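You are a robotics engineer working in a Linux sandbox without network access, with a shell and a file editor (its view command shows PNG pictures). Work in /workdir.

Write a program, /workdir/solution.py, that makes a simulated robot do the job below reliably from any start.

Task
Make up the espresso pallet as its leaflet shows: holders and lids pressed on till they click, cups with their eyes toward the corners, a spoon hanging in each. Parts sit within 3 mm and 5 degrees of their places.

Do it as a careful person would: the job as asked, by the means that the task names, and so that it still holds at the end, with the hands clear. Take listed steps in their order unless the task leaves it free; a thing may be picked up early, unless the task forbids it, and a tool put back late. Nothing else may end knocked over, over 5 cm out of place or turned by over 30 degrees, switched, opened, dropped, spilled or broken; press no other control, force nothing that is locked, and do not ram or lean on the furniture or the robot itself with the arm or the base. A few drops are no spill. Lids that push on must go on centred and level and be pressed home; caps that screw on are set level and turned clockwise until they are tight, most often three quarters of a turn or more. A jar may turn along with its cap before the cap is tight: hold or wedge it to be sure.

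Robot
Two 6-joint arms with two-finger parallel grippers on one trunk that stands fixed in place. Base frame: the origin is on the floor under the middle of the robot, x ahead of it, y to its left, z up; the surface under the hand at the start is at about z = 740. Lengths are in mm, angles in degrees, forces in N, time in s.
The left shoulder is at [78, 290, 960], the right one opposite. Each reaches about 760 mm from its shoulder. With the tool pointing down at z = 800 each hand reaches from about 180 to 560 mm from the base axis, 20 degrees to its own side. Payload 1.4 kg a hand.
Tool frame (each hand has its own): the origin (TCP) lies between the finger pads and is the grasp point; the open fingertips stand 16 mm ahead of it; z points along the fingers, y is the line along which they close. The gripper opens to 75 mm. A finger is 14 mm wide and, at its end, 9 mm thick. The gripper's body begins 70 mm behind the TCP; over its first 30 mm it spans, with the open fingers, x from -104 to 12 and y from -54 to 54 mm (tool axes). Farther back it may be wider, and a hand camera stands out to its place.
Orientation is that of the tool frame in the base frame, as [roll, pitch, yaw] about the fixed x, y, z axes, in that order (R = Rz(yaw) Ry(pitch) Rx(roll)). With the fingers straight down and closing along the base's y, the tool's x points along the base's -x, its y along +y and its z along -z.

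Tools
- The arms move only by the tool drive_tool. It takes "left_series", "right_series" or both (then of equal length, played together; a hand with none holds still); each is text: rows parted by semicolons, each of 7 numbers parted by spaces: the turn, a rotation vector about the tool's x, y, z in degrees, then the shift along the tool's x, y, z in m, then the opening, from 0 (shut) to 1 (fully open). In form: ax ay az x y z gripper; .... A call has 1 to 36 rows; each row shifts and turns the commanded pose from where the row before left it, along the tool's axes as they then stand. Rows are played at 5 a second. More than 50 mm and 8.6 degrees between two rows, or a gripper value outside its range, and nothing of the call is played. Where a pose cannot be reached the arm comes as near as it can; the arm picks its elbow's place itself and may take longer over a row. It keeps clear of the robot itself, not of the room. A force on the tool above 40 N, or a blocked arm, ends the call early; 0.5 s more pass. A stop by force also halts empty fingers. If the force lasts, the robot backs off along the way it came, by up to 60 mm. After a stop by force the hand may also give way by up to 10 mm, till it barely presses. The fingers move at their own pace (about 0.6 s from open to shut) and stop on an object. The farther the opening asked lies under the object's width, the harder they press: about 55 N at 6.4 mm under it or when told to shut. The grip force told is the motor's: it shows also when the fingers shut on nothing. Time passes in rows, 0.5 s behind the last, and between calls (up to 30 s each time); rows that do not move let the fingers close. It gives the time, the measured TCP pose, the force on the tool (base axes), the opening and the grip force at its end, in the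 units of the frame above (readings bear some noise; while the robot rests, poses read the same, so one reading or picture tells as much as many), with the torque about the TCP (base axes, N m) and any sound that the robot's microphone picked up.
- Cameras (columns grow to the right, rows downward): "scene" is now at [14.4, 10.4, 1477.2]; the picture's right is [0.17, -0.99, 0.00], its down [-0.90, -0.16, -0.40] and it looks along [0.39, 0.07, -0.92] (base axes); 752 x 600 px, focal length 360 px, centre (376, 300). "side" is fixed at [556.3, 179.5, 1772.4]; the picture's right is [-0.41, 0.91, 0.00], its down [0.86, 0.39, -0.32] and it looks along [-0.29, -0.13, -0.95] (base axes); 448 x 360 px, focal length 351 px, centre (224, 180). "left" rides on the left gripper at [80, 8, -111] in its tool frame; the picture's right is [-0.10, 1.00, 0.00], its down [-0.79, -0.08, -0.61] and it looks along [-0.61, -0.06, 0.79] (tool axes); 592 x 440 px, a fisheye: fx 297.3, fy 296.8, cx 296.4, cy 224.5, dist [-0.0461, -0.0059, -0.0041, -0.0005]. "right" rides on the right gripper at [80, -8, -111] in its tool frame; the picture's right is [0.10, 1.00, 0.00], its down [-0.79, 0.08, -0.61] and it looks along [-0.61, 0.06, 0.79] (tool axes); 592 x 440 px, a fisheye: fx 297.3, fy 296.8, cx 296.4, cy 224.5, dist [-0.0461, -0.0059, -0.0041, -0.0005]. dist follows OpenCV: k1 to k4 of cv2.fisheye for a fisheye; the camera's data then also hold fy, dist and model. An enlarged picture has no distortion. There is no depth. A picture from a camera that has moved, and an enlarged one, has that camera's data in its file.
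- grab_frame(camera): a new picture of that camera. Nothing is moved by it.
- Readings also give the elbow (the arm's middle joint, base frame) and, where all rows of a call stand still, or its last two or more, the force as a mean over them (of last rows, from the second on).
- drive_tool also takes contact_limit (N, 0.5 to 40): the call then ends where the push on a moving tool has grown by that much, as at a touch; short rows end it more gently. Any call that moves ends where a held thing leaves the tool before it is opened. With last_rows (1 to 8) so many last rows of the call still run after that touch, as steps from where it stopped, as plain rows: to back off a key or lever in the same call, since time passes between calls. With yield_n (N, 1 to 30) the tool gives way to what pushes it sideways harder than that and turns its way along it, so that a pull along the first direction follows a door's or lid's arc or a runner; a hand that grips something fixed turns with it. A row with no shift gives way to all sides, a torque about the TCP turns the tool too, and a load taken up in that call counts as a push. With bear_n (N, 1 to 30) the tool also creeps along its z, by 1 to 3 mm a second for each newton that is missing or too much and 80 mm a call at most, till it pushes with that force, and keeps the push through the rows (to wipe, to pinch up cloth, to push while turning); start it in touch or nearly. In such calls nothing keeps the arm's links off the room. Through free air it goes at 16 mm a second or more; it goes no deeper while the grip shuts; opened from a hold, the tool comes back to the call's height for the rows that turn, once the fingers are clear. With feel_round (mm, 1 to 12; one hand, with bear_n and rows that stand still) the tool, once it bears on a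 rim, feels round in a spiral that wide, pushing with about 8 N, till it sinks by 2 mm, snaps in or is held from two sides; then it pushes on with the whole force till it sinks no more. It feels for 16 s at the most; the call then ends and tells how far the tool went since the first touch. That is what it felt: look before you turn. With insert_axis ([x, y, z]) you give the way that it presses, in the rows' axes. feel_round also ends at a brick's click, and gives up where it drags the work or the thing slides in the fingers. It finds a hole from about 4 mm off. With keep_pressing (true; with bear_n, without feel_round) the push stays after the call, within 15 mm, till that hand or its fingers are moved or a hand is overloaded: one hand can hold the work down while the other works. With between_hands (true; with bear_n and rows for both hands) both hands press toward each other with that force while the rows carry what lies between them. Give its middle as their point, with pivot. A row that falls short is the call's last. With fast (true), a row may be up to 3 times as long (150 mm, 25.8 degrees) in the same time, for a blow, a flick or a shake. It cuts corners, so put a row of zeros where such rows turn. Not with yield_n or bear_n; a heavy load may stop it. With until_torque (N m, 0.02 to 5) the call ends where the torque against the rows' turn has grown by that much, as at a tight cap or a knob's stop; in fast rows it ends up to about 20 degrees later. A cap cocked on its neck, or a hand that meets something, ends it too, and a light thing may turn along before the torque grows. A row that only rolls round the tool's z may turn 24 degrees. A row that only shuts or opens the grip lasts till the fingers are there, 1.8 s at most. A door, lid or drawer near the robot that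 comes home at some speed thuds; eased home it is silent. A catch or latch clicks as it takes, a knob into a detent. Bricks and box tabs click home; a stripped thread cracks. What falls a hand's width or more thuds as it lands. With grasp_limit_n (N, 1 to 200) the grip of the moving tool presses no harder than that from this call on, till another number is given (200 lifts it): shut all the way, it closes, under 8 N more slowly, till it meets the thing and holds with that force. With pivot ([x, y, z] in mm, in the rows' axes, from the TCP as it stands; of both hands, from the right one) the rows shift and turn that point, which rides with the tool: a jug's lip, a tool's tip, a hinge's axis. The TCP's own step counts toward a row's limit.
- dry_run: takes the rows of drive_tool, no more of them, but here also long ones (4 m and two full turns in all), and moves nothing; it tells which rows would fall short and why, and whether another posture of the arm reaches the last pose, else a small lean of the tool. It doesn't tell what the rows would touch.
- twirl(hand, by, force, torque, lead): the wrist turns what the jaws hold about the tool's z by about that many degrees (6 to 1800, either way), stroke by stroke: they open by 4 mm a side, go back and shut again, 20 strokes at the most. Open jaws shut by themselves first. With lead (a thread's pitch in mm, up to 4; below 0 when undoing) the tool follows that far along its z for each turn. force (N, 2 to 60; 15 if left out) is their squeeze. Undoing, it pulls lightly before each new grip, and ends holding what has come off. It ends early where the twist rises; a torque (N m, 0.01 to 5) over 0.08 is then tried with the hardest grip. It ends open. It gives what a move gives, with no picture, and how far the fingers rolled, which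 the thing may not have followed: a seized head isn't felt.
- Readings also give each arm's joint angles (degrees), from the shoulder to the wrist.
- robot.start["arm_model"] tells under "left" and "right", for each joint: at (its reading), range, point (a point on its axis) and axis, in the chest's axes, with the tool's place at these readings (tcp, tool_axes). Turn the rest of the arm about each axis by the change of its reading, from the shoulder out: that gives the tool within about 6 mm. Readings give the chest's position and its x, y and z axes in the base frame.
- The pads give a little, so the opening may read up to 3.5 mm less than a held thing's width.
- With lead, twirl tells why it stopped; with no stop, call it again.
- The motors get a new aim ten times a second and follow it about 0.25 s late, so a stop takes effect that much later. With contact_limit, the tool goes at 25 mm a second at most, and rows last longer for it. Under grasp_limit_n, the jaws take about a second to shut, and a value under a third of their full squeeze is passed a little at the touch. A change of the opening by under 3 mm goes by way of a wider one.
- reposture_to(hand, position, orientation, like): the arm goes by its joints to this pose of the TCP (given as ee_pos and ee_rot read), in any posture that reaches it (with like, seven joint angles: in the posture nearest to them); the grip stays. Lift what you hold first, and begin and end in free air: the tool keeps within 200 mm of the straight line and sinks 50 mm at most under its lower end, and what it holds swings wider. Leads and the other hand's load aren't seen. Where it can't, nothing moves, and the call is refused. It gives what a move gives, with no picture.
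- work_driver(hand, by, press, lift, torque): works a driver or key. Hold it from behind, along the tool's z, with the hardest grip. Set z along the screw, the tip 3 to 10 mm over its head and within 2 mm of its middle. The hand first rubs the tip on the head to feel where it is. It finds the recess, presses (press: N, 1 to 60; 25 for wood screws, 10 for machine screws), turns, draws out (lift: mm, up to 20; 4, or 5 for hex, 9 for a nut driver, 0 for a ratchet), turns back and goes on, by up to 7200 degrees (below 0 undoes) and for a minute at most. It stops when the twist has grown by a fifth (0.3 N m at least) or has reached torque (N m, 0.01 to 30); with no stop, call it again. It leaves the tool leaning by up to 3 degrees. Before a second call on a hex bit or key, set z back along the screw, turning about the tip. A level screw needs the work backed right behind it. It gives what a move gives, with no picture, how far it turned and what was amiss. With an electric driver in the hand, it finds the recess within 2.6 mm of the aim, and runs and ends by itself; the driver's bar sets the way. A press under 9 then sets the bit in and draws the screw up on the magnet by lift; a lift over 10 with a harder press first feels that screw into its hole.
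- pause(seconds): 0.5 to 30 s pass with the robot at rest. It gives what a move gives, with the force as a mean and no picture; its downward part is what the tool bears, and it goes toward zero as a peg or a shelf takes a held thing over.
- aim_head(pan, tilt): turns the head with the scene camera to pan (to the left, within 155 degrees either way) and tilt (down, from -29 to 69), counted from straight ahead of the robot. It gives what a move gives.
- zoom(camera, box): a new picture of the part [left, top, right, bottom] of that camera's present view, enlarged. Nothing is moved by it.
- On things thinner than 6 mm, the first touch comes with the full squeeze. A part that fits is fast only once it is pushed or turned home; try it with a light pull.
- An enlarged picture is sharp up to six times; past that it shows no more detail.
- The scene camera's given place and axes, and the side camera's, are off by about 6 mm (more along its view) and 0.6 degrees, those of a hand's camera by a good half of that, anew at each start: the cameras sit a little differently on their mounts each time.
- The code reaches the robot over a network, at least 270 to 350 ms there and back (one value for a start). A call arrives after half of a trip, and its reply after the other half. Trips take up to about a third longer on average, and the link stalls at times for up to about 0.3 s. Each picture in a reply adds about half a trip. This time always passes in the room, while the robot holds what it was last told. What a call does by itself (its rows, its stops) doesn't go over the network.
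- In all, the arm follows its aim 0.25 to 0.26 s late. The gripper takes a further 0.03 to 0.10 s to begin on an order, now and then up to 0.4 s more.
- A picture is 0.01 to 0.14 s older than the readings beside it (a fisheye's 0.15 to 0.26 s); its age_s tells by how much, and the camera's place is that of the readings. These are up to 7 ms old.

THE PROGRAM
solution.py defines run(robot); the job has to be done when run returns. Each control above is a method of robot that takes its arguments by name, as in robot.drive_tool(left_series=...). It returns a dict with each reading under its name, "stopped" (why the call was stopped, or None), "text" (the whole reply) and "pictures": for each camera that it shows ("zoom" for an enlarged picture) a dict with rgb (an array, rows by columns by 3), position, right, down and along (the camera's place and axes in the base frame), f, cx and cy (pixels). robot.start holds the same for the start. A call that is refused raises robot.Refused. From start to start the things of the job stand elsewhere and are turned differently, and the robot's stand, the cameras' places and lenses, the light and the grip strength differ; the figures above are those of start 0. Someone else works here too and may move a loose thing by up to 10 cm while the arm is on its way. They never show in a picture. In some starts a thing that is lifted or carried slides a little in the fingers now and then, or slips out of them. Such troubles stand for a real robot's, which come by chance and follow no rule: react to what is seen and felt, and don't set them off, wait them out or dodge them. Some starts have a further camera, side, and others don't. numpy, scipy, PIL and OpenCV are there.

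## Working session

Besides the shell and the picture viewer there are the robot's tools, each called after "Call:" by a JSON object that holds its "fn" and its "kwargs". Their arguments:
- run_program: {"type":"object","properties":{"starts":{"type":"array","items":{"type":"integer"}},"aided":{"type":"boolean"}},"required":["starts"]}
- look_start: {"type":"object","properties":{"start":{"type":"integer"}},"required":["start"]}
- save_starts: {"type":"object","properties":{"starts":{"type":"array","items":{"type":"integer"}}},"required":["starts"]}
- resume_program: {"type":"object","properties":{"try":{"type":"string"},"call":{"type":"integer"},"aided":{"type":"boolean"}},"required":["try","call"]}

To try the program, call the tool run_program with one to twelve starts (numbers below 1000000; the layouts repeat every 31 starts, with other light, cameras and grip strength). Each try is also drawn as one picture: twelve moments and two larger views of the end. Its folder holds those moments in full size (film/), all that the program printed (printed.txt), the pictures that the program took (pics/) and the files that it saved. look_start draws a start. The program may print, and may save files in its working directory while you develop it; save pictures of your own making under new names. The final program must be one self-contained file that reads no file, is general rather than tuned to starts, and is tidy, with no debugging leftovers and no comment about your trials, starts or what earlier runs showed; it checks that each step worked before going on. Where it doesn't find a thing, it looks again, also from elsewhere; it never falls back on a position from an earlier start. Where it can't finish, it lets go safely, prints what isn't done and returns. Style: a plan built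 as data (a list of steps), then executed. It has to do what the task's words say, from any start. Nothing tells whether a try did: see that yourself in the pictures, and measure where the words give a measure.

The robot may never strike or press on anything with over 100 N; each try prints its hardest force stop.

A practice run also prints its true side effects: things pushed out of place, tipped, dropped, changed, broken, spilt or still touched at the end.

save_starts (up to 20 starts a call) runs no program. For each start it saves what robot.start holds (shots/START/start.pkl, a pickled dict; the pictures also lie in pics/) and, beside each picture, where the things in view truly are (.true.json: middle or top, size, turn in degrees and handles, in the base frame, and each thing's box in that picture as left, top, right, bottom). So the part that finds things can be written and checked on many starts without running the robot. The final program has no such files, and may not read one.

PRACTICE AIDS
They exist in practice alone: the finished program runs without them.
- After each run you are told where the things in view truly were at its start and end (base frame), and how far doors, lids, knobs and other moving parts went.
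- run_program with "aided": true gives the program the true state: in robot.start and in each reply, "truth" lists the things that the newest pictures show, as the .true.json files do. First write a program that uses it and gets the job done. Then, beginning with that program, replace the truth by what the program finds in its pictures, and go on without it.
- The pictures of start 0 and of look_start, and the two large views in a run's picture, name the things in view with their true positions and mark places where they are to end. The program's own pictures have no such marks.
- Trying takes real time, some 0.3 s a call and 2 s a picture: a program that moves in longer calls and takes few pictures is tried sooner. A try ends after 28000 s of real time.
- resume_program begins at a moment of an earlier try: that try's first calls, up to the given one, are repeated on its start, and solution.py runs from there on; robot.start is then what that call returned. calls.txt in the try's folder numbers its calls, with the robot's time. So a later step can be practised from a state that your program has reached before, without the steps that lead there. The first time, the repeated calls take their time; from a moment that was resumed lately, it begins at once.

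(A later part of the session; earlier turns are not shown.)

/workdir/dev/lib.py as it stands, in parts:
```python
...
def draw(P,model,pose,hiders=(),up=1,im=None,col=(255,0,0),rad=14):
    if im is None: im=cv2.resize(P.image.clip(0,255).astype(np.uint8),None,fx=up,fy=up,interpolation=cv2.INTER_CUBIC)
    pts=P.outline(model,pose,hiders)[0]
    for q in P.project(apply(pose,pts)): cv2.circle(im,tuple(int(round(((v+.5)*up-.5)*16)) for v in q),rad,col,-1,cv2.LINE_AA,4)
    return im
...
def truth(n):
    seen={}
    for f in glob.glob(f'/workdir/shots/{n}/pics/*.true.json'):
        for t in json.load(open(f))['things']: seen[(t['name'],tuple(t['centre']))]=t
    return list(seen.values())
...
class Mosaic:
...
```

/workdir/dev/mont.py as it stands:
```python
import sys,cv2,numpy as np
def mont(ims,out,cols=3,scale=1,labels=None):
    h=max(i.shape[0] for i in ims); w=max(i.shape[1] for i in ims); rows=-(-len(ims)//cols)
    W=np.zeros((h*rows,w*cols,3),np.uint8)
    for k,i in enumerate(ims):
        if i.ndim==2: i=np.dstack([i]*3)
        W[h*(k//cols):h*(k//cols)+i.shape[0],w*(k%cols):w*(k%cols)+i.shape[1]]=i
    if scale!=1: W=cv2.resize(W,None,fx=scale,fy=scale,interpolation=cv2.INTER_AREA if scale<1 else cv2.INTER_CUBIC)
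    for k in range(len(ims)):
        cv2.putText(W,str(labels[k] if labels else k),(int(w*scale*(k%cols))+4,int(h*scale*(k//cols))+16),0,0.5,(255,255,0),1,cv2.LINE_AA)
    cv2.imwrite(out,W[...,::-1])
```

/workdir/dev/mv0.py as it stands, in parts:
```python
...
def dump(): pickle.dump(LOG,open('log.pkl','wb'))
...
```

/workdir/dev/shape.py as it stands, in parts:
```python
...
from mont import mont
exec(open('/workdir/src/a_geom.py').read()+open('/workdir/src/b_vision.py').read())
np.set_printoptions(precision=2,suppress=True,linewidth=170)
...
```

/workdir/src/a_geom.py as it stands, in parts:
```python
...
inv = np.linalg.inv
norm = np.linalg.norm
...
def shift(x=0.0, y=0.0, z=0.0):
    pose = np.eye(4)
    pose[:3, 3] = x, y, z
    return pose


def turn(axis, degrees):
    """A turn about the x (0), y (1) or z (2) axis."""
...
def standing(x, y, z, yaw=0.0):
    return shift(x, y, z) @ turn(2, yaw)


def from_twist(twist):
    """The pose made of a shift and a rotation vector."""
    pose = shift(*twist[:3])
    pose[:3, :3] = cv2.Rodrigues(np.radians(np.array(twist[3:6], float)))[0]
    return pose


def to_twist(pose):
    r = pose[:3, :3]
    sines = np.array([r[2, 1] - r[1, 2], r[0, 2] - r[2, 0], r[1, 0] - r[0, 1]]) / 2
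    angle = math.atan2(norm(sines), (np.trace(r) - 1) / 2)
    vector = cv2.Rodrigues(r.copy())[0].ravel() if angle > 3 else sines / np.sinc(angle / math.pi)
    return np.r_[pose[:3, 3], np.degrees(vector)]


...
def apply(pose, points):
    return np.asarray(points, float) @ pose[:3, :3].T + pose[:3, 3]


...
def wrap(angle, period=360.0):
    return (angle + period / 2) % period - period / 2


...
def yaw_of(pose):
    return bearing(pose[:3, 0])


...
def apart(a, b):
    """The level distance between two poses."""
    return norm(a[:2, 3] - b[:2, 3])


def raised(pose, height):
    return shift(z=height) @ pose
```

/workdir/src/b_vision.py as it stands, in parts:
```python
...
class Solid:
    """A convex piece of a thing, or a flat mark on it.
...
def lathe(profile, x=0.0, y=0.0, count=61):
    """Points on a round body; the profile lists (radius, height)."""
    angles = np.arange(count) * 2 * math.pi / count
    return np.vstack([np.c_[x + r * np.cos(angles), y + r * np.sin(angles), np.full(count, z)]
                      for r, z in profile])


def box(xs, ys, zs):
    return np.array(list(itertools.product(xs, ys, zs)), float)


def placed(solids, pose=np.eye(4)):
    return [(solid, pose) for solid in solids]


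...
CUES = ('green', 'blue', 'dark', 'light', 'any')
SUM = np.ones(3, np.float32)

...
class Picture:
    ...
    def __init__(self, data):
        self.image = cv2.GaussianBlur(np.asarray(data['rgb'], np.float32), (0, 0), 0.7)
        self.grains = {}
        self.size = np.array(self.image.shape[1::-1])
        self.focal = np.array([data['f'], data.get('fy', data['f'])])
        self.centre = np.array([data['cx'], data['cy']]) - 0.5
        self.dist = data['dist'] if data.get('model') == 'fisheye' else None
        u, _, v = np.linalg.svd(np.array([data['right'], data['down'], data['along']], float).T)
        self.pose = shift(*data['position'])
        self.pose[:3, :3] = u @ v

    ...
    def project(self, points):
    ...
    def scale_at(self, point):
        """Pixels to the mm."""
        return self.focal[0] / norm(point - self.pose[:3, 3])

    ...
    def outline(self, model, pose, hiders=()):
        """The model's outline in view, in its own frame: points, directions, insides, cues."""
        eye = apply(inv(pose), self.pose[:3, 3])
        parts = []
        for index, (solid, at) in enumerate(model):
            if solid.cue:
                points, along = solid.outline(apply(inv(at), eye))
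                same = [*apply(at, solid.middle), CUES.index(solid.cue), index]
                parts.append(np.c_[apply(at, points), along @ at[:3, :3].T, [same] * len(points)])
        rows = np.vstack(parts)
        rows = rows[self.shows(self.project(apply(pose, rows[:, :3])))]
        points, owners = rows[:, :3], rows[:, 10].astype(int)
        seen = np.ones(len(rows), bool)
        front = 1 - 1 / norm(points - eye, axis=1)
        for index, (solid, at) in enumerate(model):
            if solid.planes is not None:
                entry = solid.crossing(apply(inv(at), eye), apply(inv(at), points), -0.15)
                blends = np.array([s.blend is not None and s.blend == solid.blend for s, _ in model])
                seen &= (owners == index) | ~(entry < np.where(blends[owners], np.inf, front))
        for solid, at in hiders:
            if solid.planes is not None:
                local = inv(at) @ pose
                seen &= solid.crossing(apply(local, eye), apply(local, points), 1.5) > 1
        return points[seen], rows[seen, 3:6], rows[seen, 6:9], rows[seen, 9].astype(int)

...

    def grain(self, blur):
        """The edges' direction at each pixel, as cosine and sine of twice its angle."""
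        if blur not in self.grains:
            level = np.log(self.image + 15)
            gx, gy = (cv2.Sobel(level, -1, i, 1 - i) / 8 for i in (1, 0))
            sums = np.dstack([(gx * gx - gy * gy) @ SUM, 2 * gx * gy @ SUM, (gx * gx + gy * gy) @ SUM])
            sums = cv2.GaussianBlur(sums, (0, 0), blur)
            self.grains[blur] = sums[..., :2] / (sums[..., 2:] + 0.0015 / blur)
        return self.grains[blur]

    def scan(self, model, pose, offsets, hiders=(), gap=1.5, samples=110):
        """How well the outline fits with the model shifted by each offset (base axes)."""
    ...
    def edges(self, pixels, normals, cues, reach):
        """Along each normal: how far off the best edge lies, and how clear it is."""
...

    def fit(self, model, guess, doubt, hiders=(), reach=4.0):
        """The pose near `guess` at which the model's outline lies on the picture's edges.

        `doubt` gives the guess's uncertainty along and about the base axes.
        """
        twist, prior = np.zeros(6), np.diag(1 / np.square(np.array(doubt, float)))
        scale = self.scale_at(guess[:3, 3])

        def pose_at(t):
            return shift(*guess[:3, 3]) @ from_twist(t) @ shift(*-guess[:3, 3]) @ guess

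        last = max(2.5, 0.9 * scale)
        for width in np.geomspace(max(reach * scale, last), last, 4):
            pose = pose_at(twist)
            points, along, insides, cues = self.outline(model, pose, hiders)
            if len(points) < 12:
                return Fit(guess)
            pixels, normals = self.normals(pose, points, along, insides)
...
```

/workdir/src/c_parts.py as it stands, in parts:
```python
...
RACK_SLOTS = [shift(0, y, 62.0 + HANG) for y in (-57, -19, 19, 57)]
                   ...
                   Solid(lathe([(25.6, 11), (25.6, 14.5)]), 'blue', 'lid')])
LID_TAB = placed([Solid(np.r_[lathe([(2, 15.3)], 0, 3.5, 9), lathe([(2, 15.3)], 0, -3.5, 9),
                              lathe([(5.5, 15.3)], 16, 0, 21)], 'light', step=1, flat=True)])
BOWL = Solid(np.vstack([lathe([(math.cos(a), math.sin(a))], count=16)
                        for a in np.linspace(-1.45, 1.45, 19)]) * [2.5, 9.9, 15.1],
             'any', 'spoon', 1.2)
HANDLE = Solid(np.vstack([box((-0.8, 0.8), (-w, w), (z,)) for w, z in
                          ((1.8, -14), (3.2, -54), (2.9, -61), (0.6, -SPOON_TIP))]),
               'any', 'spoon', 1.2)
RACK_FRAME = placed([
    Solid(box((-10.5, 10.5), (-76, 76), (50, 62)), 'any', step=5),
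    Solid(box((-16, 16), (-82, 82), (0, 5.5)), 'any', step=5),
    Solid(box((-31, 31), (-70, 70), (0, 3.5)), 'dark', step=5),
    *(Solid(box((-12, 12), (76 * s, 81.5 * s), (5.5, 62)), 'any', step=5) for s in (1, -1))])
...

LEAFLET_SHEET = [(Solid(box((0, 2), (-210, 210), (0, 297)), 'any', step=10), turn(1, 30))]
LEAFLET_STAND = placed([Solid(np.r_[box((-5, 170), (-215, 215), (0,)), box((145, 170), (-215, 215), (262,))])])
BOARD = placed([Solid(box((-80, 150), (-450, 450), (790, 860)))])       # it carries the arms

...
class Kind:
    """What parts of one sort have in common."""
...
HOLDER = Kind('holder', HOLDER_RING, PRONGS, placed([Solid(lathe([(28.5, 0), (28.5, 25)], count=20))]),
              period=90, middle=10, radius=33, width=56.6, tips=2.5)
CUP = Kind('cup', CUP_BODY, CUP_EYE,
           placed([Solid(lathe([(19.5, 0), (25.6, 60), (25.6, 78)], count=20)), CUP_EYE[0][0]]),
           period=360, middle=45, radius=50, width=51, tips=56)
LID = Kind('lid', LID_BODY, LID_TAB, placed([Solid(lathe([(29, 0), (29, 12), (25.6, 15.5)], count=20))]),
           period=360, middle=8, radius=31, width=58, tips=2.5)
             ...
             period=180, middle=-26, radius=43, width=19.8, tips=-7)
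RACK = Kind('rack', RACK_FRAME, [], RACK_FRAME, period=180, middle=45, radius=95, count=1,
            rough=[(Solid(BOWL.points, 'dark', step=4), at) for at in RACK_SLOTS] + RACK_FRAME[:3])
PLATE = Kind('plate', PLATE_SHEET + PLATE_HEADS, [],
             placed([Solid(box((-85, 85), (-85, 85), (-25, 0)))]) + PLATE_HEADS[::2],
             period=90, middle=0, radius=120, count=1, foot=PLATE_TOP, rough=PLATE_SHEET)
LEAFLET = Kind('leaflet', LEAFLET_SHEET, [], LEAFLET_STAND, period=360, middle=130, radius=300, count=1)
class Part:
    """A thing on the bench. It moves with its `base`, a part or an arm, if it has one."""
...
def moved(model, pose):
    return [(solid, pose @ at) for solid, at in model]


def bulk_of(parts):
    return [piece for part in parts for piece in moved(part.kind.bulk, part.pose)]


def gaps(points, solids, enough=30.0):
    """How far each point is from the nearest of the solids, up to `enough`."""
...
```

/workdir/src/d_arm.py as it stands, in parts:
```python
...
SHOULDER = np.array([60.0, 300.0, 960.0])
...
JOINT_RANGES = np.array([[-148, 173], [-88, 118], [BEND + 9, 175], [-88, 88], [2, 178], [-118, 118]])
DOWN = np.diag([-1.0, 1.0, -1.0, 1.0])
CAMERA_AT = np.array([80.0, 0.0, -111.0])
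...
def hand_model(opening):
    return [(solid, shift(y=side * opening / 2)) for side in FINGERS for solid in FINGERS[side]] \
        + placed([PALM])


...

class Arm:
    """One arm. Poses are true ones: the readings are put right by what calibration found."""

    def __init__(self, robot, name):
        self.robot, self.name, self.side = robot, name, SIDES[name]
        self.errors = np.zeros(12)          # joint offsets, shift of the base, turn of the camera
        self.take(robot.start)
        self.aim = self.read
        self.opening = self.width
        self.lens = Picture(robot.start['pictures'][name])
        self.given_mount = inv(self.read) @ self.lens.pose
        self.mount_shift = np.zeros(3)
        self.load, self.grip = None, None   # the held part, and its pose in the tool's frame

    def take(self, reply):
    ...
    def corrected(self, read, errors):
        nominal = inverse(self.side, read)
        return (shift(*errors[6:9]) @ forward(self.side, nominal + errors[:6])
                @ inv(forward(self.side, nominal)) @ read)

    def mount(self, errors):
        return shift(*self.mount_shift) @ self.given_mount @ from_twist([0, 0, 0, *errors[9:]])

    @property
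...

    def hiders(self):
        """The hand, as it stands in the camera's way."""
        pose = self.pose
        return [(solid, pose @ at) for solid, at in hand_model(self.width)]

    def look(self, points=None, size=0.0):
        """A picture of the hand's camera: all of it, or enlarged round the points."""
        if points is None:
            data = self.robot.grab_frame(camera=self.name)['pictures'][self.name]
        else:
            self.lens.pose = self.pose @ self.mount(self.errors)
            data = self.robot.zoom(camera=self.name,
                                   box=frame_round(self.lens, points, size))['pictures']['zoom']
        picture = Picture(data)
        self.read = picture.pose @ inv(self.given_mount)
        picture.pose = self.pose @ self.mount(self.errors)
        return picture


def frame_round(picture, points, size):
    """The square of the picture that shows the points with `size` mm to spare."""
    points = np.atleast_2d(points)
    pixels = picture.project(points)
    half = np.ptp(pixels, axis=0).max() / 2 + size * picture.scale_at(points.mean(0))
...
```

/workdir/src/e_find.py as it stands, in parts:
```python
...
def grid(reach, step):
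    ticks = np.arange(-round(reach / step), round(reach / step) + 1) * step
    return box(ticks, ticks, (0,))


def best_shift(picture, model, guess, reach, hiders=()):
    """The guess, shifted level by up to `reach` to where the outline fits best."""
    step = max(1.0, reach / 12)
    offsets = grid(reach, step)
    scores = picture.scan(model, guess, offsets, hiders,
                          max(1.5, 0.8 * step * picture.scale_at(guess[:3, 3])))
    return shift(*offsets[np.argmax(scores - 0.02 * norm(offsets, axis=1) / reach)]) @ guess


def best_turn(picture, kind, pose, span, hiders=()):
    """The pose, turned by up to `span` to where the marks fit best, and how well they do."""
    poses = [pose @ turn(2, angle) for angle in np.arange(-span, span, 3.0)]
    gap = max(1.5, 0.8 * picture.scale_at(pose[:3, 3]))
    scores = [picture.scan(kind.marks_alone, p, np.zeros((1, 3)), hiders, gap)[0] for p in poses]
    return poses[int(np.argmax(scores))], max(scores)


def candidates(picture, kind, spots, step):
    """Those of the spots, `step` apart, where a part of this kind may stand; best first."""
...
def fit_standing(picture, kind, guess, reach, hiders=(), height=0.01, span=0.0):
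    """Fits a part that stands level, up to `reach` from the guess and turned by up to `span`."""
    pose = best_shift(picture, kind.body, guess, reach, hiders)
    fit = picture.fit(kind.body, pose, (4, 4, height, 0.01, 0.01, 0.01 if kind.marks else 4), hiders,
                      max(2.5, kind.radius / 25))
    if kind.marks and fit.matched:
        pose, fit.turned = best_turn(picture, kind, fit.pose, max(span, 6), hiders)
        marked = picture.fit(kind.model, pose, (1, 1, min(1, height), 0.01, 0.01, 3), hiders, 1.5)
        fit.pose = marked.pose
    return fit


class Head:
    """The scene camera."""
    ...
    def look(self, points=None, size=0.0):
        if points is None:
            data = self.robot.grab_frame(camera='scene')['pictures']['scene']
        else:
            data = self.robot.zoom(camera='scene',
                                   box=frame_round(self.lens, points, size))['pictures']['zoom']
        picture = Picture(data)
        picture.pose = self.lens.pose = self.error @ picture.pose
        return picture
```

View /workdir/pics/m.png

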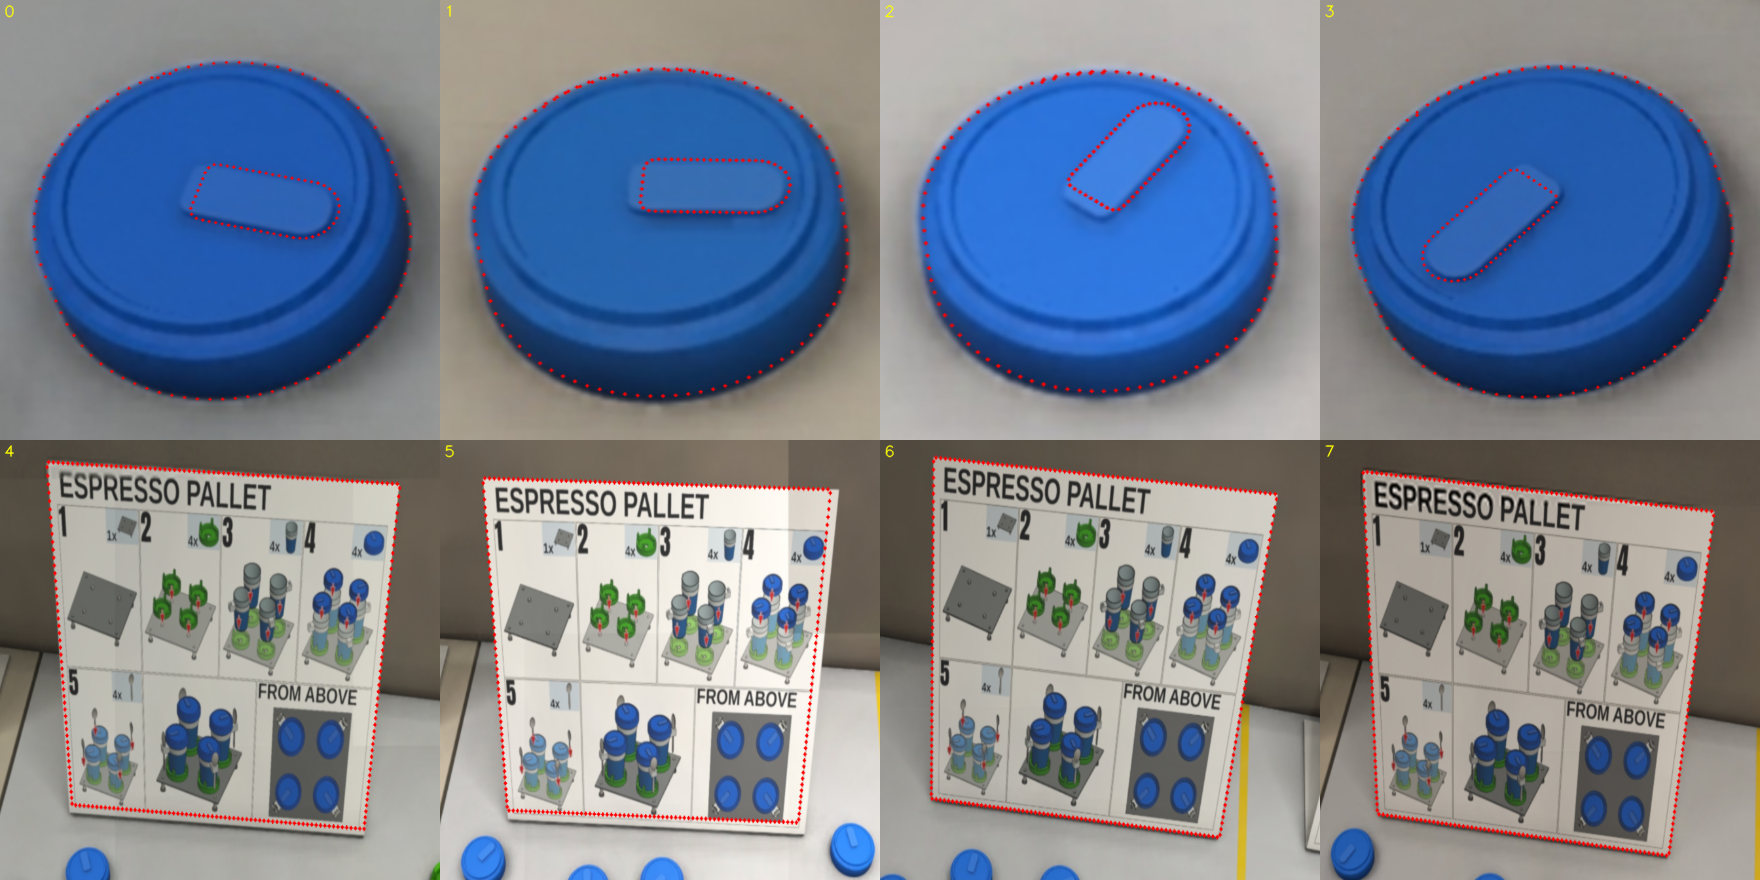

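```bash
cd /workdir; python3 - <<'EOF'
p='/workdir/src/c_parts.py'; s=open(p).read()
s=s.replace("lathe([(2, 15.3)], 0, 3.5, 9), lathe([(2, 15.3)], 0, -3.5, 9)","lathe([(2, 15.3)], -1.5, 3.5, 9), lathe([(2, 15.3)], -1.5, -3.5, 9)")
s=s.replace("LEAFLET_SHEET = [(Solid(box((0, 2), (-210, 210), (0, 297)), 'any', step=10), turn(1, 30))]","LEAFLET_SHEET = [(Solid(box((0, 2), (-214, 214), (0, 304)), 'light', step=10), turn(1, 30))]")
s=s.replace("LEAFLET_STAND = placed([Solid(np.r_[box((-5, 170), (-215, 215), (0,)), box((145, 170), (-215, 215), (262,))])])","LEAFLET_STAND = placed([Solid(np.r_[box((-8, 170), (-222, 222), (0,)),\n                                    box((146, 170), (-222, 222), (268,))])])")
open(p,'w').write(s)

p='/workdir/src/d_arm.py'; s=open(p).read()
s=s.replace('''        return shift(*self.mount_shift) @ self.given_mount @ from_twist([0, 0, 0, *errors[9:]])
''','''        """The camera in the tool's frame; it is turned about the fingertips, which it sees."""
        return (shift(z=8) @ from_twist([0, 0, 0, *errors[9:]]) @ shift(z=-8)
                @ shift(*self.mount_shift) @ self.given_mount)
''')
s=s.replace("        self.load, self.grip = None, None   # the held part, and its pose in the tool's frame\n","        self.views = []                     # pairs of a reading and the camera's true pose\n        self.load = None\n")
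s=s.replace('''    def hiders(self):
        """The hand, as it stands in the camera's way."""
        pose = self.pose
        return [(solid, pose @ at) for solid, at in hand_model(self.width)]
''','''    def hiders(self):
        """The hand, as it stands in the camera's way."""
        return moved(hand_model(self.width), self.pose)

    def find_fingers(self, picture):
        """Learns where the camera sits, from the open fingers in its picture."""
        picture.pose = self.mount(self.errors)
        fit = picture.fit(hand_model(self.width), np.eye(4), (4, 4, 4, 0.01, 0.01, 0.01), reach=6)
        picture.pose = self.pose @ inv(fit.pose) @ picture.pose
        return self.mount_shift - fit.pose[:3, 3], fit.score

    def calibrate(self, camera):
        """Takes in one more true pose of the camera, and finds the errors that suit them all."""
        self.views.append((self.read, camera))

        def misses(errors):
            mount = self.mount(errors)
            return np.concatenate([errors / ERROR_SIZES] + [
                to_twist(inv(self.corrected(read, errors)) @ seen @ inv(mount)) / VIEW_NOISE
                for read, seen in self.views])

        self.errors = least_squares(misses, self.errors, loss='soft_l1', f_scale=2, max_nfev=15).x
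''')
s=s.replace("DOWN = np.diag","ERROR_SIZES = np.array([1.5, 1.5, 1.5, 3, 3, 3, 9, 9, 4, 0.4, 0.4, 0.4])\nVIEW_NOISE = np.array([1.2, 1.2, 1.2, 0.3, 0.3, 0.3])\nDOWN = np.diag")
s=s.replace('''class Arm:
''','''def body_room(side, pose):
    """How far the hand and wrist keep from the board and from the arm's own foot."""
    balls = apply(pose, [(0, 0, 0), (-44, 0, -85), (-44, 0, -154)])
    board = np.hypot(*np.maximum(balls[:, [0, 2]] - BOARD_EDGE, 0).T) - [20, 90, 115]
    foot = balls - SHOULDER * [1, side, 1]
    foot[:, 2] = np.maximum(foot[:, 2], 0)
    return min(board.min(), (norm(foot, axis=1) - [50, 140, 170]).min())


class Arm:
''')
open(p,'w').write(s)
p='/workdir/src/c_parts.py'; s=open(p).read()
s=s.replace("BOARD = placed([Solid(box((-80, 150), (-450, 450), (790, 860)))])       # it carries the arms","BOARD_EDGE = np.array([150.0, 860.0])                       # x and z; the board carries the arms\nBOARD = placed([Solid(box((-80, BOARD_EDGE[0]), (-450, 450), (790, BOARD_EDGE[1])))])")
open(p,'w').write(s)
EOF
cat > src/f_bench.py <<'EOF'
# ---------------------------------------------------------------- what is on the bench

class Bench:
    """All that is known of the things on the bench."""

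    def __init__(self, robot):
        self.head = Head(robot)
        self.parts = []

    def all_of(self, kind):
        return [part for part in self.parts if part.kind is kind]

    @property
    def plate(self):
        return self.all_of(PLATE)[0]

    def obstacles(self, *but):
        return BOARD + bulk_of(part for part in self.parts if part not in but)

    def free_spots(self, kind, step):
        """Places within the arms' reach where a part of this kind could stand."""
        spots = grid(900, step) + [0, 0, kind.foot]
        spots = spots[spots[:, 0] > BOARD_EDGE[0]]
        if kind is PLATE:
            return spots[norm(spots[:, :2], axis=1) < 620]
        spots = spots[norm(spots[:, :2] - self.plate.pose[:2, 3], axis=1) < 500]
        return spots[gaps(spots + [0, 0, 5], bulk_of(self.parts)) > 12]

    def search(self, kind, viewer, hiders=()):
        """Looks for the missing parts of this kind, and takes in those that bear a close look."""
        step = max(3.5, kind.radius / 24)
        spots = self.free_spots(kind, step)
        picture = viewer.look(spots[::50]) if kind is RACK else viewer.look()
        for guess in candidates(picture, kind, spots, step):
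            if len(self.all_of(kind)) == kind.count:
                break
            if kind is LEAFLET and not self.faces_plate(guess):
                continue
            close = viewer.look(apply(guess, [0, 0, kind.middle]), kind.radius + 15)
            fit = fit_standing(close, kind, guess, 2.5 * step, self.obstacles() + list(hiders),
                               height=15, span=kind.period / 2)
            if fit.score > 0.45 and fit.matched > 35 and apart(fit.pose, guess) < 6 * step:
                eye = close.pose[:3, 3]
                if kind is PLATE and viewer is self.head:
                    self.head.error = raised(self.head.error, kind.foot - fit.pose[2, 3])
                    eye = None
                self.parts.append(Part(kind, set_down(fit.pose, kind.foot, eye)))

    def faces_plate(self, leaflet):
        x, y, _ = apply(inv(leaflet), self.plate.pose[:3, 3])
        inside = gaps(np.array([part.middle for part in self.parts]), moved(LEAFLET.bulk, leaflet)) < 0
        return x < -100 and abs(y) < 250 and not inside.any()


def set_down(pose, height, eye=None):
    """The pose, brought to that height: along the line of sight from `eye`, or straight."""
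    way = np.array([0, 0, 1.0]) if eye is None else pose[:3, 3] - eye
    return shift(*way * (height - pose[2, 3]) / way[2]) @ pose
EOF
cat > dev/sv1.py <<'EOF'
exec(open('/workdir/dev/lib.py').read())
_fs=fit_standing
def fit_standing(*a,**k):
    global o
    f=_fs(*a,**k); o+=f' {f.score:.2f}/{f.matched}/z{f.pose[2,3]-a[1].foot:.0f}'; return f
for n in map(int,sys.argv[1:]):
    F=Mosaic(n); B=Bench(F); tr=truth(n); out=f'{n}'
    for kind,nm in ((PLATE,'plate'),(HOLDER,'holder'),(CUP,'espresso cup'),(LID,'lid'),(LEAFLET,'spoon'),(RACK,'spoon')):
        t0=time.process_time(); o=''; B.search(kind,B.head)
        T=np.array([t['centre'][:2] for t in tr if nm in t['name']]); Y=[t['yaw'] for t in tr if nm in t['name']]
        if kind is RACK: T=T.mean(0)[None]
        o+=' |'
        for p in B.all_of(kind):
            d=T-p.pose[:2,3]; k=norm(d,axis=1).argmin()
            o+=f" [{d[k,0]:.0f} {d[k,1]:.0f} {wrap(yaw_of(p.pose)-Y[k],kind.period):.0f}]" if norm(d[k])<30 else f' {p.pose[:2,3].round()}{yaw_of(p.pose):.0f}'
        out+=f'\n   {kind.name} {time.process_time()-t0:.0f}s'+o
    print(out); pickle.dump([(p.kind.name,p.pose) for p in B.parts],open(f'/workdir/mosaic/{n}.pkl','wb'))
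EOF
python3 dev/sv1.py 0 1 2 3 4 5 > /tmp/a & python3 dev/sv1.py 6 7 8 9 10 11 > /tmp/b; wait; cat /tmp/a /tmp/b
```

```text
6
   plate 4s 0.82/236/z-2 | [-10 3 1]
   holder 3s 0.92/82/z-4 0.96/85/z-4 0.94/83/z-4 0.93/82/z-4 | [-9 5 1] [-9 5 0] [-11 5 -0] [-10 4 1]
   cup 9s 0.66/131/z-1 0.62/123/z1 0.66/130/z-0 0.66/131/z1 | [-14 6 -2] [-4 -4 2] [-7 -6 2] [-15 0 -1]
   lid 9s 0.61/61/z3 0.69/64/z6 0.97/87/z11 0.72/57/z3 | [-11 0 0] [-12 2 -2] [550.  64.]-159 [-11 2 0]
   leaflet 6s 1.00/145/z-1 | [668.  73.]7
   rack 19s 0.40/72/z5 0.23/41/z0 0.36/66/z1 0.23/32/z1 0.25/35/z-6 0.24/32/z2 0.26/44/z-0 0.23/32/z1 0.23/32/z3 0.23/33/z3 0.20/27/z-2 0.23/44/z1 |
7
   plate 2s 0.86/249/z6 | [1 12 -0]
   holder 2s 0.93/84/z-4 0.92/82/z-4 0.93/82/z-4 0.91/79/z-4 | [3 12 1] [1 14 0] [1 13 0] [0 14 0]
   cup 4s 0.85/169/z10 0.67/132/z5 0.77/151/z0 0.83/160/z12 | [11 16 1] [-4 12 -1] [4 20 -1] [-4 9 0]
   lid 3s 1.00/90/z13 1.00/89/z12 0.99/89/z10 0.98/93/z8 | [447.  53.]-166 [0 12 4] [0 12 -5] [1 12 4]
   leaflet 3s 1.00/145/z-2 | [602.  11.]0
   rack 12s 0.42/62/z-1 0.41/50/z0 0.26/45/z1 0.37/55/z2 0.29/42/z-1 0.48/64/z1 | [ 249. -198.]-90
8
   plate 4s 0.81/233/z5 | [1 -1 1]
   holder 4s 0.94/83/z-2 0.92/82/z-1 0.93/82/z0 0.94/81/z-1 | [-2 2 1] [-1 3 1] [-4 5 1] [-6 3 2]
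   cup 8s 0.88/173/z13 0.83/160/z14 0.71/139/z9 0.49/97/z5 | [10 9 0] [12 -3 1] [4 -8 2] [-3 -0 1]
   lid 6s 0.71/70/z4 0.99/89/z11 0.99/89/z11 0.99/94/z9 | [ 636. -204.]17 [2 -2 5] [1 -2 -6] [5 -3 5]
   leaflet 11s 0.83/120/z-3 | [643.  74.]4
   rack 24s 0.42/78/z7 0.18/31/z-1 0.25/43/z-0 0.44/57/z-14 0.45/57/z-14 0.48/58/z-17 | [188. -31.]1
9
   plate 2s 0.83/241/z-8 | [-14 -0 -0]
   holder 2s 0.93/84/z-5 0.92/82/z-6 0.92/81/z-6 0.92/79/z-6 | [-12 -1 -0] [-12 -0 0] [-12 0 -0] [-12 1 0]
   cup 3s 0.66/129/z-0 0.61/119/z-1 0.71/141/z2 0.88/170/z14 | [-5 4 1] [-20 0 -1] [-7 -7 3] [-20 -1 -0]
   lid 3s 1.00/89/z14 0.84/76/z11 0.69/68/z4 0.77/68/z10 | [479.  63.]154 [-14 -1 3] [-15 -3 0] [-14 -2 -4]
   leaflet 3s 1.00/145/z-2 | [650. 132.]2
   rack 11s 0.52/95/z1 | [-14 0 0]
10
   plate 3s 0.82/237/z-8 | [-8 -1 -1]
   holder 2s 0.92/82/z-6 0.97/84/z-7 0.92/80/z-6 0.91/77/z-7 | [-5 -2 -0] [-5 -0 -0] [-5 -1 -2] [-3 -0 -1]
   cup 6s 0.73/143/z1 0.70/136/z-1 0.67/133/z1 0.64/127/z1 | [-5 -9 1] [1 -4 0] [-6 -11 1] [-19 -3 -2]
   lid 11s 0.67/68/z3 0.66/63/z5 0.98/88/z11 1.00/90/z10 | [-14 -3 -1] [-13 -1 -2] [-8 -1 -4] [ 406. -217.]3
   leaflet 10s 0.86/126/z-3 | [737.   5.]0
   rack 17s 0.57/123/z4 | [-8 1 -1]
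11
   plate 2s 0.77/223/z-12 | [-3 -6 -0]
   holder 2s 0.92/82/z-4 0.91/80/z-4 0.91/80/z-5 0.91/80/z-4 | [0 -5 -0] [2 -4 -0] [1 -4 -0] [-0 -5 -0]
   cup 4s 0.69/136/z2 0.68/136/z3 0.59/114/z1 0.68/133/z2 | [5 -12 1] [6 -10 2] [-3 -15 1] [-8 -13 -1]
   lid 4s 0.70/71/z4 0.67/63/z5 0.97/89/z10 0.63/59/z5 | [-5 -7 -3] [-3 -6 1] [620.  46.]-55 [-3 -8 2]
   leaflet 8s 0.90/130/z-3 | [728.  41.]3
   rack 43s 0.53/95/z2 | [-2 -4 -1]Traceback (most recent call last):
  File "/workdir/dev/sv1.py", line 9, in <module>
    t0=time.process_time(); o=''; B.search(kind,B.head)
                                  ~~~~~~~~^^^^^^^^^^^^^
  File "/workdir/src/f_bench.py", line 32, in search
    spots = self.free_spots(kind, step)
  File "/workdir/src/f_bench.py", line 26, in free_spots
    spots = spots[norm(spots[:, :2] - self.plate.pose[:2, 3], axis=1) < 500]
                                      ^^^^^^^^^^
  File "/workdir/src/f_bench.py", line 15, in plate
    return self.all_of(PLATE)[0]
           ~~~~~~~~~~~~~~~~~~^^^
IndexError: list index out of range
```

```bash
cd /workdir; python3 - <<'EOF'
p='/workdir/src/e_find.py'; s=open(p).read()
i=s.index("def best_shift"); j=s.index("def best_turn")
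s=s[:i]+'''def best_shift(picture, model, guess, reach, hiders=(), turns=(0,)):
    """The guess, shifted level by up to `reach` and turned to where the outline fits best."""
    step = max(1.0, reach / 12)
    offsets = grid(reach, step)
    gap = max(1.5, 0.8 * step * picture.scale_at(guess[:3, 3]))
    scores = np.array([picture.scan(model, guess @ turn(2, angle), offsets, hiders, gap)
                       for angle in turns]) - 0.02 * norm(offsets, axis=1) / reach
    i, j = np.unravel_index(np.argmax(scores), scores.shape)
    return shift(*offsets[j]) @ guess @ turn(2, turns[i])


'''+s[j:]
s=s.replace("pose = best_shift(picture, kind.body, guess, reach, hiders)","pose = best_shift(picture, kind.body, guess, reach, hiders, (0,) if kind.marks else (0, -2, 2, -4, 4))")
open(p,'w').write(s)
p='/workdir/src/c_parts.py'; s=open(p).read()
s=s.replace("RACK = Kind('rack', RACK_FRAME, [], RACK_FRAME,","RACK = Kind('rack', RACK_FRAME + [(solid, at) for at in RACK_SLOTS for solid in (BOWL, HANDLE)], [],\n            RACK_FRAME,")
open(p,'w').write(s)
EOF
cat > dev/sv2.py <<'EOF'
exec(open('/workdir/dev/lib.py').read())
F=Mosaic(0); B=Bench(F); P=B.head.look(); sp=B.free_spots(PLATE,5); c=candidates(P,PLATE,sp,5)
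for g in c: print(g[:2,3],round(yaw_of(g)),P.scan(PLATE.rough,g,np.zeros((1,3)),samples=44))
g=standing(235,50,765,5); print(P.scan(PLATE.rough,g,grid(10,5),samples=44).reshape(5,5))
Q=B.head.look(g[:3,3],135); f=fit_standing(Q,PLATE,g,12,BOARD,15); print(f)
cv2.imwrite('/workdir/pics/m.png',draw(Q,PLATE.model,f.pose,BOARD,rad=20)[...,::-1])
EOF
python3 dev/sv2.py
```

```text
[ 265. -340.] 3 [0.57]
[265.  55.] 3 [0.48]
[270. 285.] -3 [0.46]
[615. -70.] -9 [0.4]
[385. 460.] -3 [0.31]
[ 265. -385.] -3 [0.31]
[ 270. -515.] 3 [0.32]
[ 610. -105.] -3 [0.34]
[ 350. -160.] 3 [0.29]
[270. 455.] 3 [0.33]
[ 485. -345.] -3 [0.32]
[270. 245.] 3 [0.34]
[[-0.02  0.04  0.22  0.21  0.1 ]
 [ 0.01  0.05  0.24  0.26  0.11]
 [ 0.02  0.04  0.25  0.3   0.17]
 [ 0.03  0.04  0.26  0.3   0.15]
 [ 0.01  0.01  0.22  0.3   0.17]]
Fit(pose=array([[  1.  ,  -0.08,   0.  , 234.49],
       [  0.08,   1.  ,  -0.  ,  53.3 ],
       [ -0.  ,   0.  ,   1.  , 761.8 ],
       [  0.  ,   0.  ,   0.  ,   1.  ]]), score=np.float64(0.8663594470046083), matched=np.int64(188), spread=array([0.28, 0.09, 0.71, 0.01, 0.01, 0.09]), turned=0.0)
```

View /workdir/pics/m.png

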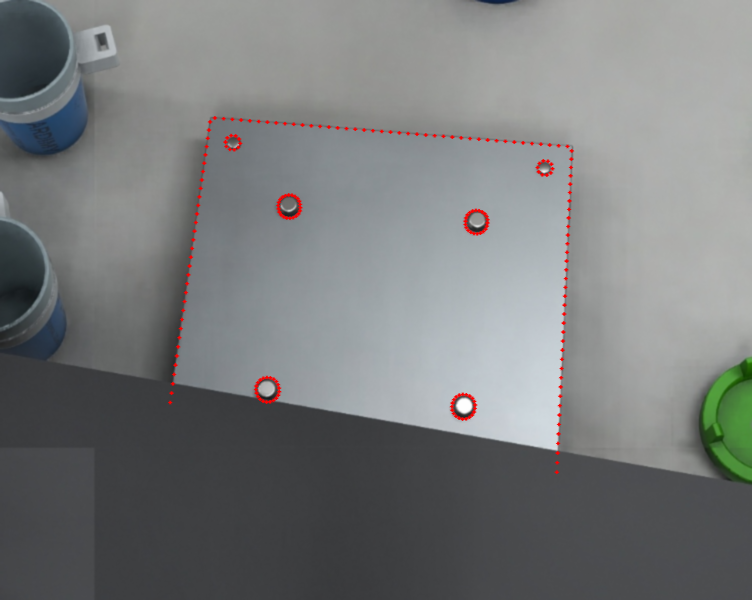

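```bash
cd /workdir; python3 - <<'EOF'
p='/workdir/src/c_parts.py'; s=open(p).read()
s=s.replace("BOARD = placed([Solid(box((-80, BOARD_EDGE[0]), (-450, 450), (790, BOARD_EDGE[1])))])","BOARD = placed([Solid(box((-80, BOARD_EDGE[0] + 6), (-450, 450), (790, BOARD_EDGE[1])))])")
open(p,'w').write(s)
p='/workdir/src/b_vision.py'; s=open(p).read()
s=s.replace("(sums[..., 2:] + 0.0015 / blur)","(sums[..., 2:] + FAINT / blur)").replace("SUM = np.ones","FAINT = 0.0003\nSUM = np.ones")
s=s.replace('''    def grain(self, blur):''','''    def blank(self, solid):
        """Wipes out a thing that stands in front of the camera, so that its edges do not count."""
        mask = np.zeros(self.image.shape[:2], np.uint8)
        cv2.fillConvexPoly(mask, cv2.convexHull(self.project(solid.points).astype(np.int32)), 1)
        self.blanked = cv2.dilate(mask, np.ones((9, 9))) > 0

    def grain(self, blur):''')
s=s.replace("            sums = cv2.GaussianBlur(sums","            sums[self.blanked] = 0\n            sums = cv2.GaussianBlur(sums")
s=s.replace("        self.grains = {}\n","        self.grains, self.blanked = {}, False\n")
open(p,'w').write(s)
EOF
cat > dev/sv2.py <<'EOF'
exec(open('/workdir/dev/lib.py').read())
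for n in map(int,sys.argv[1:]):
  F=Mosaic(n); B=Bench(F); t=[t for t in truth(n) if 'plate' in t['name']][0]['centre'][:2]; sp=B.free_spots(PLATE,5); o=f'{n}'
  for FAINT,z in ((0.0003,0),(0.00005,0),(0.0001,1)):
    P=B.head.look(sp[::50]) if z else B.head.look()
    P.blank(BOARD[0][0]); c=candidates(P,PLATE,sp,5); gap=max(1.5,3.5*P.scale_at(np.r_[t,765]))
    o+=' | '+' '.join(f"{P.scan(PLATE.rough,g,np.zeros((1,3)),gap=gap,samples=44)[0]:.2f}{'*' if norm(g[:2,3]-t)<20 else ''}" for g in c[:4])
  print(o)
EOF
python3 dev/sv2.py 0 1 2 3 4 5 > /tmp/a & python3 dev/sv2.py 6 7 8 9 10 11 > /tmp/b; wait; cat /tmp/a /tmp/b
```

```text
0 | 0.36 0.42 0.45 0.41 | 0.45 0.50 0.48 0.37 | 0.55* 0.45 0.45 0.45
1 | 0.73* 0.48 0.47 0.49 | 0.75* 0.55 0.53 0.51 | 0.78* 0.60 0.55 0.56
2 | 0.69* 0.54 0.53 0.48 | 0.71* 0.57 0.55 0.53 | 0.70* 0.59 0.55 0.54
3 | 0.76* 0.66 0.57 0.51 | 0.78* 0.66 0.60 0.53 | 0.81 0.68 0.59 0.55
4 | 0.72* 0.47 0.48 0.43 | 0.74* 0.52 0.50 0.47 | 0.79* 0.53 0.52 0.47
5 | 0.77* 0.50 0.43 0.37 | 0.78* 0.52 0.49 0.39 | 0.82* 0.55 0.55 0.46
6 | 0.73* 0.56 0.49 0.44 | 0.75* 0.61 0.51 0.52 | 0.85* 0.56 0.51 0.47
7 | 0.71* 0.56 0.48 0.46 | 0.73* 0.60 0.51 0.53 | 0.79* 0.59 0.56 0.52
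8 | 0.78* 0.51 0.47 0.48 | 0.81* 0.56 0.51 0.45 | 0.83* 0.53 0.54 0.49
9 | 0.71* 0.61 0.58 0.44 | 0.72* 0.61 0.62 0.51 | 0.82* 0.60 0.64 0.43
10 | 0.72* 0.54 0.53 0.50 | 0.74* 0.58 0.54 0.56 | 0.80* 0.54 0.60 0.56
11 | 0.74* 0.50 0.49 0.49 | 0.76* 0.54 0.52 0.54 | 0.87* 0.57 0.55 0.51
```

```bash
cd /workdir; python3 - <<'EOF'
p='/workdir/src/b_vision.py'; s=open(p).read()
s=s.replace("FAINT = 0.0003\n","").replace("FAINT / blur","0.0001 / blur")
s=s.replace('''    def fit(self, model, guess, doubt, hiders=(), reach=4.0):
        """The pose near `guess` at which the model's outline lies on the picture's edges.

        `doubt` gives the guess's uncertainty along and about the base axes.
        """
''','''    def fit(self, model, guess, doubt, hiders=(), reach=4.0, frame=None):
        """The pose near `guess` at which the model's outline lies on the picture's edges.

        `doubt` gives the guess's uncertainty along and about the axes of `frame`.
        """
        frame = shift(*guess[:3, 3]) if frame is None else frame
''')
s=s.replace("        scale = self.scale_at(guess[:3, 3])\n\n        def pose_at(t):\n            return shift(*guess[:3, 3]) @ from_twist(t) @ shift(*-guess[:3, 3]) @ guess","        scale, local = self.scale_at(frame[:3, 3]), inv(frame) @ guess\n\n        def pose_at(t):\n            return frame @ from_twist(t) @ local")
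s=s.replace('''                blends = np.array([s.blend is not None and s.blend == solid.blend for s, _ in model])
                seen &= (owners == index) | ~(entry < np.where(blends[owners], np.inf, front))
''','''                blends = (names == solid.blend) & (solid.blend is not None)
                seen &= (owners == index) | ~(entry < np.where(blends, np.inf, front))
''').replace("        front = 1 - 1 / norm(points - eye, axis=1)\n","        front = 1 - 1 / norm(points - eye, axis=1)\n        names = np.array([solid.blend for solid, _ in model], object)[owners]\n")
open(p,'w').write(s)
p='/workdir/src/e_find.py'; s=open(p).read()
s=s.replace("self.error @ picture.pose\n","self.error @ picture.pose\n        picture.blank(BOARD[0][0])\n")
open(p,'w').write(s)
p='/workdir/src/f_bench.py'; s=open(p).read()
s=s.replace("viewer.look(spots[::50]) if kind is RACK else","viewer.look(spots[::50]) if kind in (PLATE, RACK) else")
open(p,'w').write(s)
EOF
python3 dev/sv1.py 0 1 2 3 4 5 > /tmp/a & python3 dev/sv1.py 6 7 8 9 10 11 > /tmp/b; wait; cat /tmp/a /tmp/b | sed 's#/z-*[0-9]*##g' | grep -v holder
```

```text
0
   plate 5s 0.89/189 | [1 -3 -0]
   cup 14s 0.87/168 0.90/179 0.86/166 0.25/50 0.39/75 0.32/61 0.36/70 0.37/74 0.85/156 | [4 -10 0] [-0 -10 1] [-3 -11 -0] [8 -1 0]
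   lid 5s 1.00/90 1.00/90 1.00/89 0.99/90 | [-1 -3 -3] [437.  26.]108 [-0 -2 -4] [-1 -2 4]
   leaflet 3s 0.80/116 | [568.  31.]1
   rack 19s 0.77/346 | [-1 -1 -1]
1
   plate 3s 0.79/228 | [-5 -1 -0]
   cup 7s 0.65/128 0.65/128 0.64/125 0.62/122 | [-12 0 -2] [-11 -8 0] [-12 -3 -2] [-12 -3 -1]
   lid 8s 0.62/61 0.63/59 0.96/86 0.68/60 | [-8 -3 2] [-6 -1 -1] [575.  51.]168 [-9 -4 -0]
   leaflet 5s 0.94/137 | [730. 121.]2
   rack 42s 0.81/361 | [-4 -0 0]
2
   plate 6s 0.76/217 | [-9 1 -1]
   cup 6s 0.67/132 0.66/131 0.64/125 0.62/123 | [-10 9 -2] [-6 -6 2] [-16 0 -2] [-17 2 -1]
   lid 8s 0.60/56 0.63/57 0.65/66 0.73/57 | [-13 3 2] [566.  53.]-177 [-15 -0 -0] [-14 2 3]
   leaflet 9s 1.00/145 | [742.  54.]-2
   rack 35s 0.84/413 | [-9 4 -1]
3
   plate 8s 0.73/213 | [-15 3 0]
   cup 6s 0.62/119 0.65/128 0.65/128 0.70/138 | [-21 6 -1] [-14 -6 1] [-22 4 -1] [-5 2 2]
   lid 7s 0.53/47 0.97/86 0.71/70 0.73/66 | [-18 2 -1] [506.  85.]166 [-18 0 -2] [-18 2 0]
   leaflet 6s 0.99/144 | [659. 160.]1
   rack 30s 0.79/379 | [-18 5 -0]
4
   plate 7s 0.75/215 | [-3 -4 -0]
   cup 4s 0.65/129 0.72/143 0.70/137 0.63/124 | [-9 -3 -1] [-8 -1 -3] [-7 -11 0] [-9 -7 -2]
   lid 5s 1.00/89 0.99/91 0.99/94 0.76/59 | [-0 -3 -5] [578.  89.]-14 [-2 -4 -4] [-4 -7 2]
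   leaflet 6s 0.99/143 | [734. 187.]1
   rack 25s 0.76/378 | [-3 -3 -0]
5
   plate 5s 0.79/228 | [-2 2 0]
   cup 6s 0.78/154 0.84/167 0.81/161 0.87/173 | [-6 5 -1] [4 -8 2] [-4 -6 1] [-6 4 -1]
   lid 6s 0.88/76 0.95/94 1.00/93 1.00/88 | [-2 -0 -1] [-2 0 0] [-2 1 -1] [ 529. -167.]38
   leaflet 5s 0.80/113 | [ 639. -219.]-42
   rack 21s 0.78/343 | [-4 5 0]
6
   plate 5s 0.82/236 | [-10 3 1]
   cup 5s 0.66/131 0.62/123 0.66/130 0.66/131 | [-14 6 -2] [-4 -4 2] [-7 -6 2] [-15 0 -1]
   lid 8s 0.61/61 0.69/64 0.97/87 0.72/57 | [-11 0 0] [-12 2 -2] [550.  64.]-159 [-11 2 0]
   leaflet 4s 1.00/145 | [668.  73.]7
   rack 16s 0.81/388 | [-13 4 1]
7
   plate 4s 0.85/247 | [1 12 -0]
   cup 4s 0.86/170 0.66/130 0.76/150 0.83/159 | [10 16 1] [-4 12 -1] [4 20 -1] [-4 9 0]
   lid 5s 1.00/90 1.00/89 0.98/93 0.98/88 | [447.  53.]-166 [0 12 4] [1 12 4] [0 12 -5]
   leaflet 5s 1.00/145 | [602.  11.]0
   rack 27s 0.76/314 | [-1 12 -0]
8
   plate 10s 0.81/232 | [1 -1 1]
   cup 6s 0.89/174 0.82/157 0.70/138 0.66/130 | [10 9 0] [12 -3 1] [4 -8 2] [-3 -0 1]
   lid 6s 0.71/70 0.98/88 0.99/89 0.99/94 | [ 636. -204.]17 [2 -2 5] [1 -2 -6] [5 -3 6]
   leaflet 5s 0.87/126 | [643.  74.]4
   rack 37s 0.71/330 | [-5 0 1]
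9
   plate 8s 0.82/238 | [-13 -0 -0]
   cup 6s 0.65/128 0.62/121 0.72/143 0.88/170 | [-5 4 1] [-20 0 -1] [-7 -7 3] [-20 -1 -0]
   lid 7s 0.93/84 1.00/89 1.00/88 0.70/69 | [-14 -1 4] [479.  63.]154 [-14 -2 -4] [-15 -3 -0]
   leaflet 5s 1.00/145 | [650. 132.]2
   rack 25s 0.79/358 | [-14 0 0]
10
   plate 5s 0.82/238 | [-8 -1 -1]
   cup 8s 0.73/143 0.70/135 0.67/132 0.65/129 | [-5 -9 1] [1 -4 0] [-6 -11 1] [-19 -3 -2]
   lid 9s 0.65/62 0.68/69 0.98/88 1.00/90 | [-13 -1 -2] [-14 -3 -1] [-8 -1 -4] [ 406. -217.]3
   leaflet 6s 0.86/126 | [737.   5.]0
   rack 22s 0.75/395 | [-8 1 -1]
11
   plate 5s 0.77/223 | [-3 -6 -0]
   cup 7s 0.69/136 0.68/136 0.59/114 0.68/133 | [5 -12 1] [6 -10 2] [-3 -15 1] [-8 -13 -1]
   lid 6s 0.70/71 0.67/63 0.97/89 0.63/59 | [-5 -7 -3] [-3 -6 1] [620.  46.]-55 [-3 -8 2]
   leaflet 5s 0.98/142 | [727.  41.]3
   rack 24s 0.75/353 | [-2 -4 -0]
```

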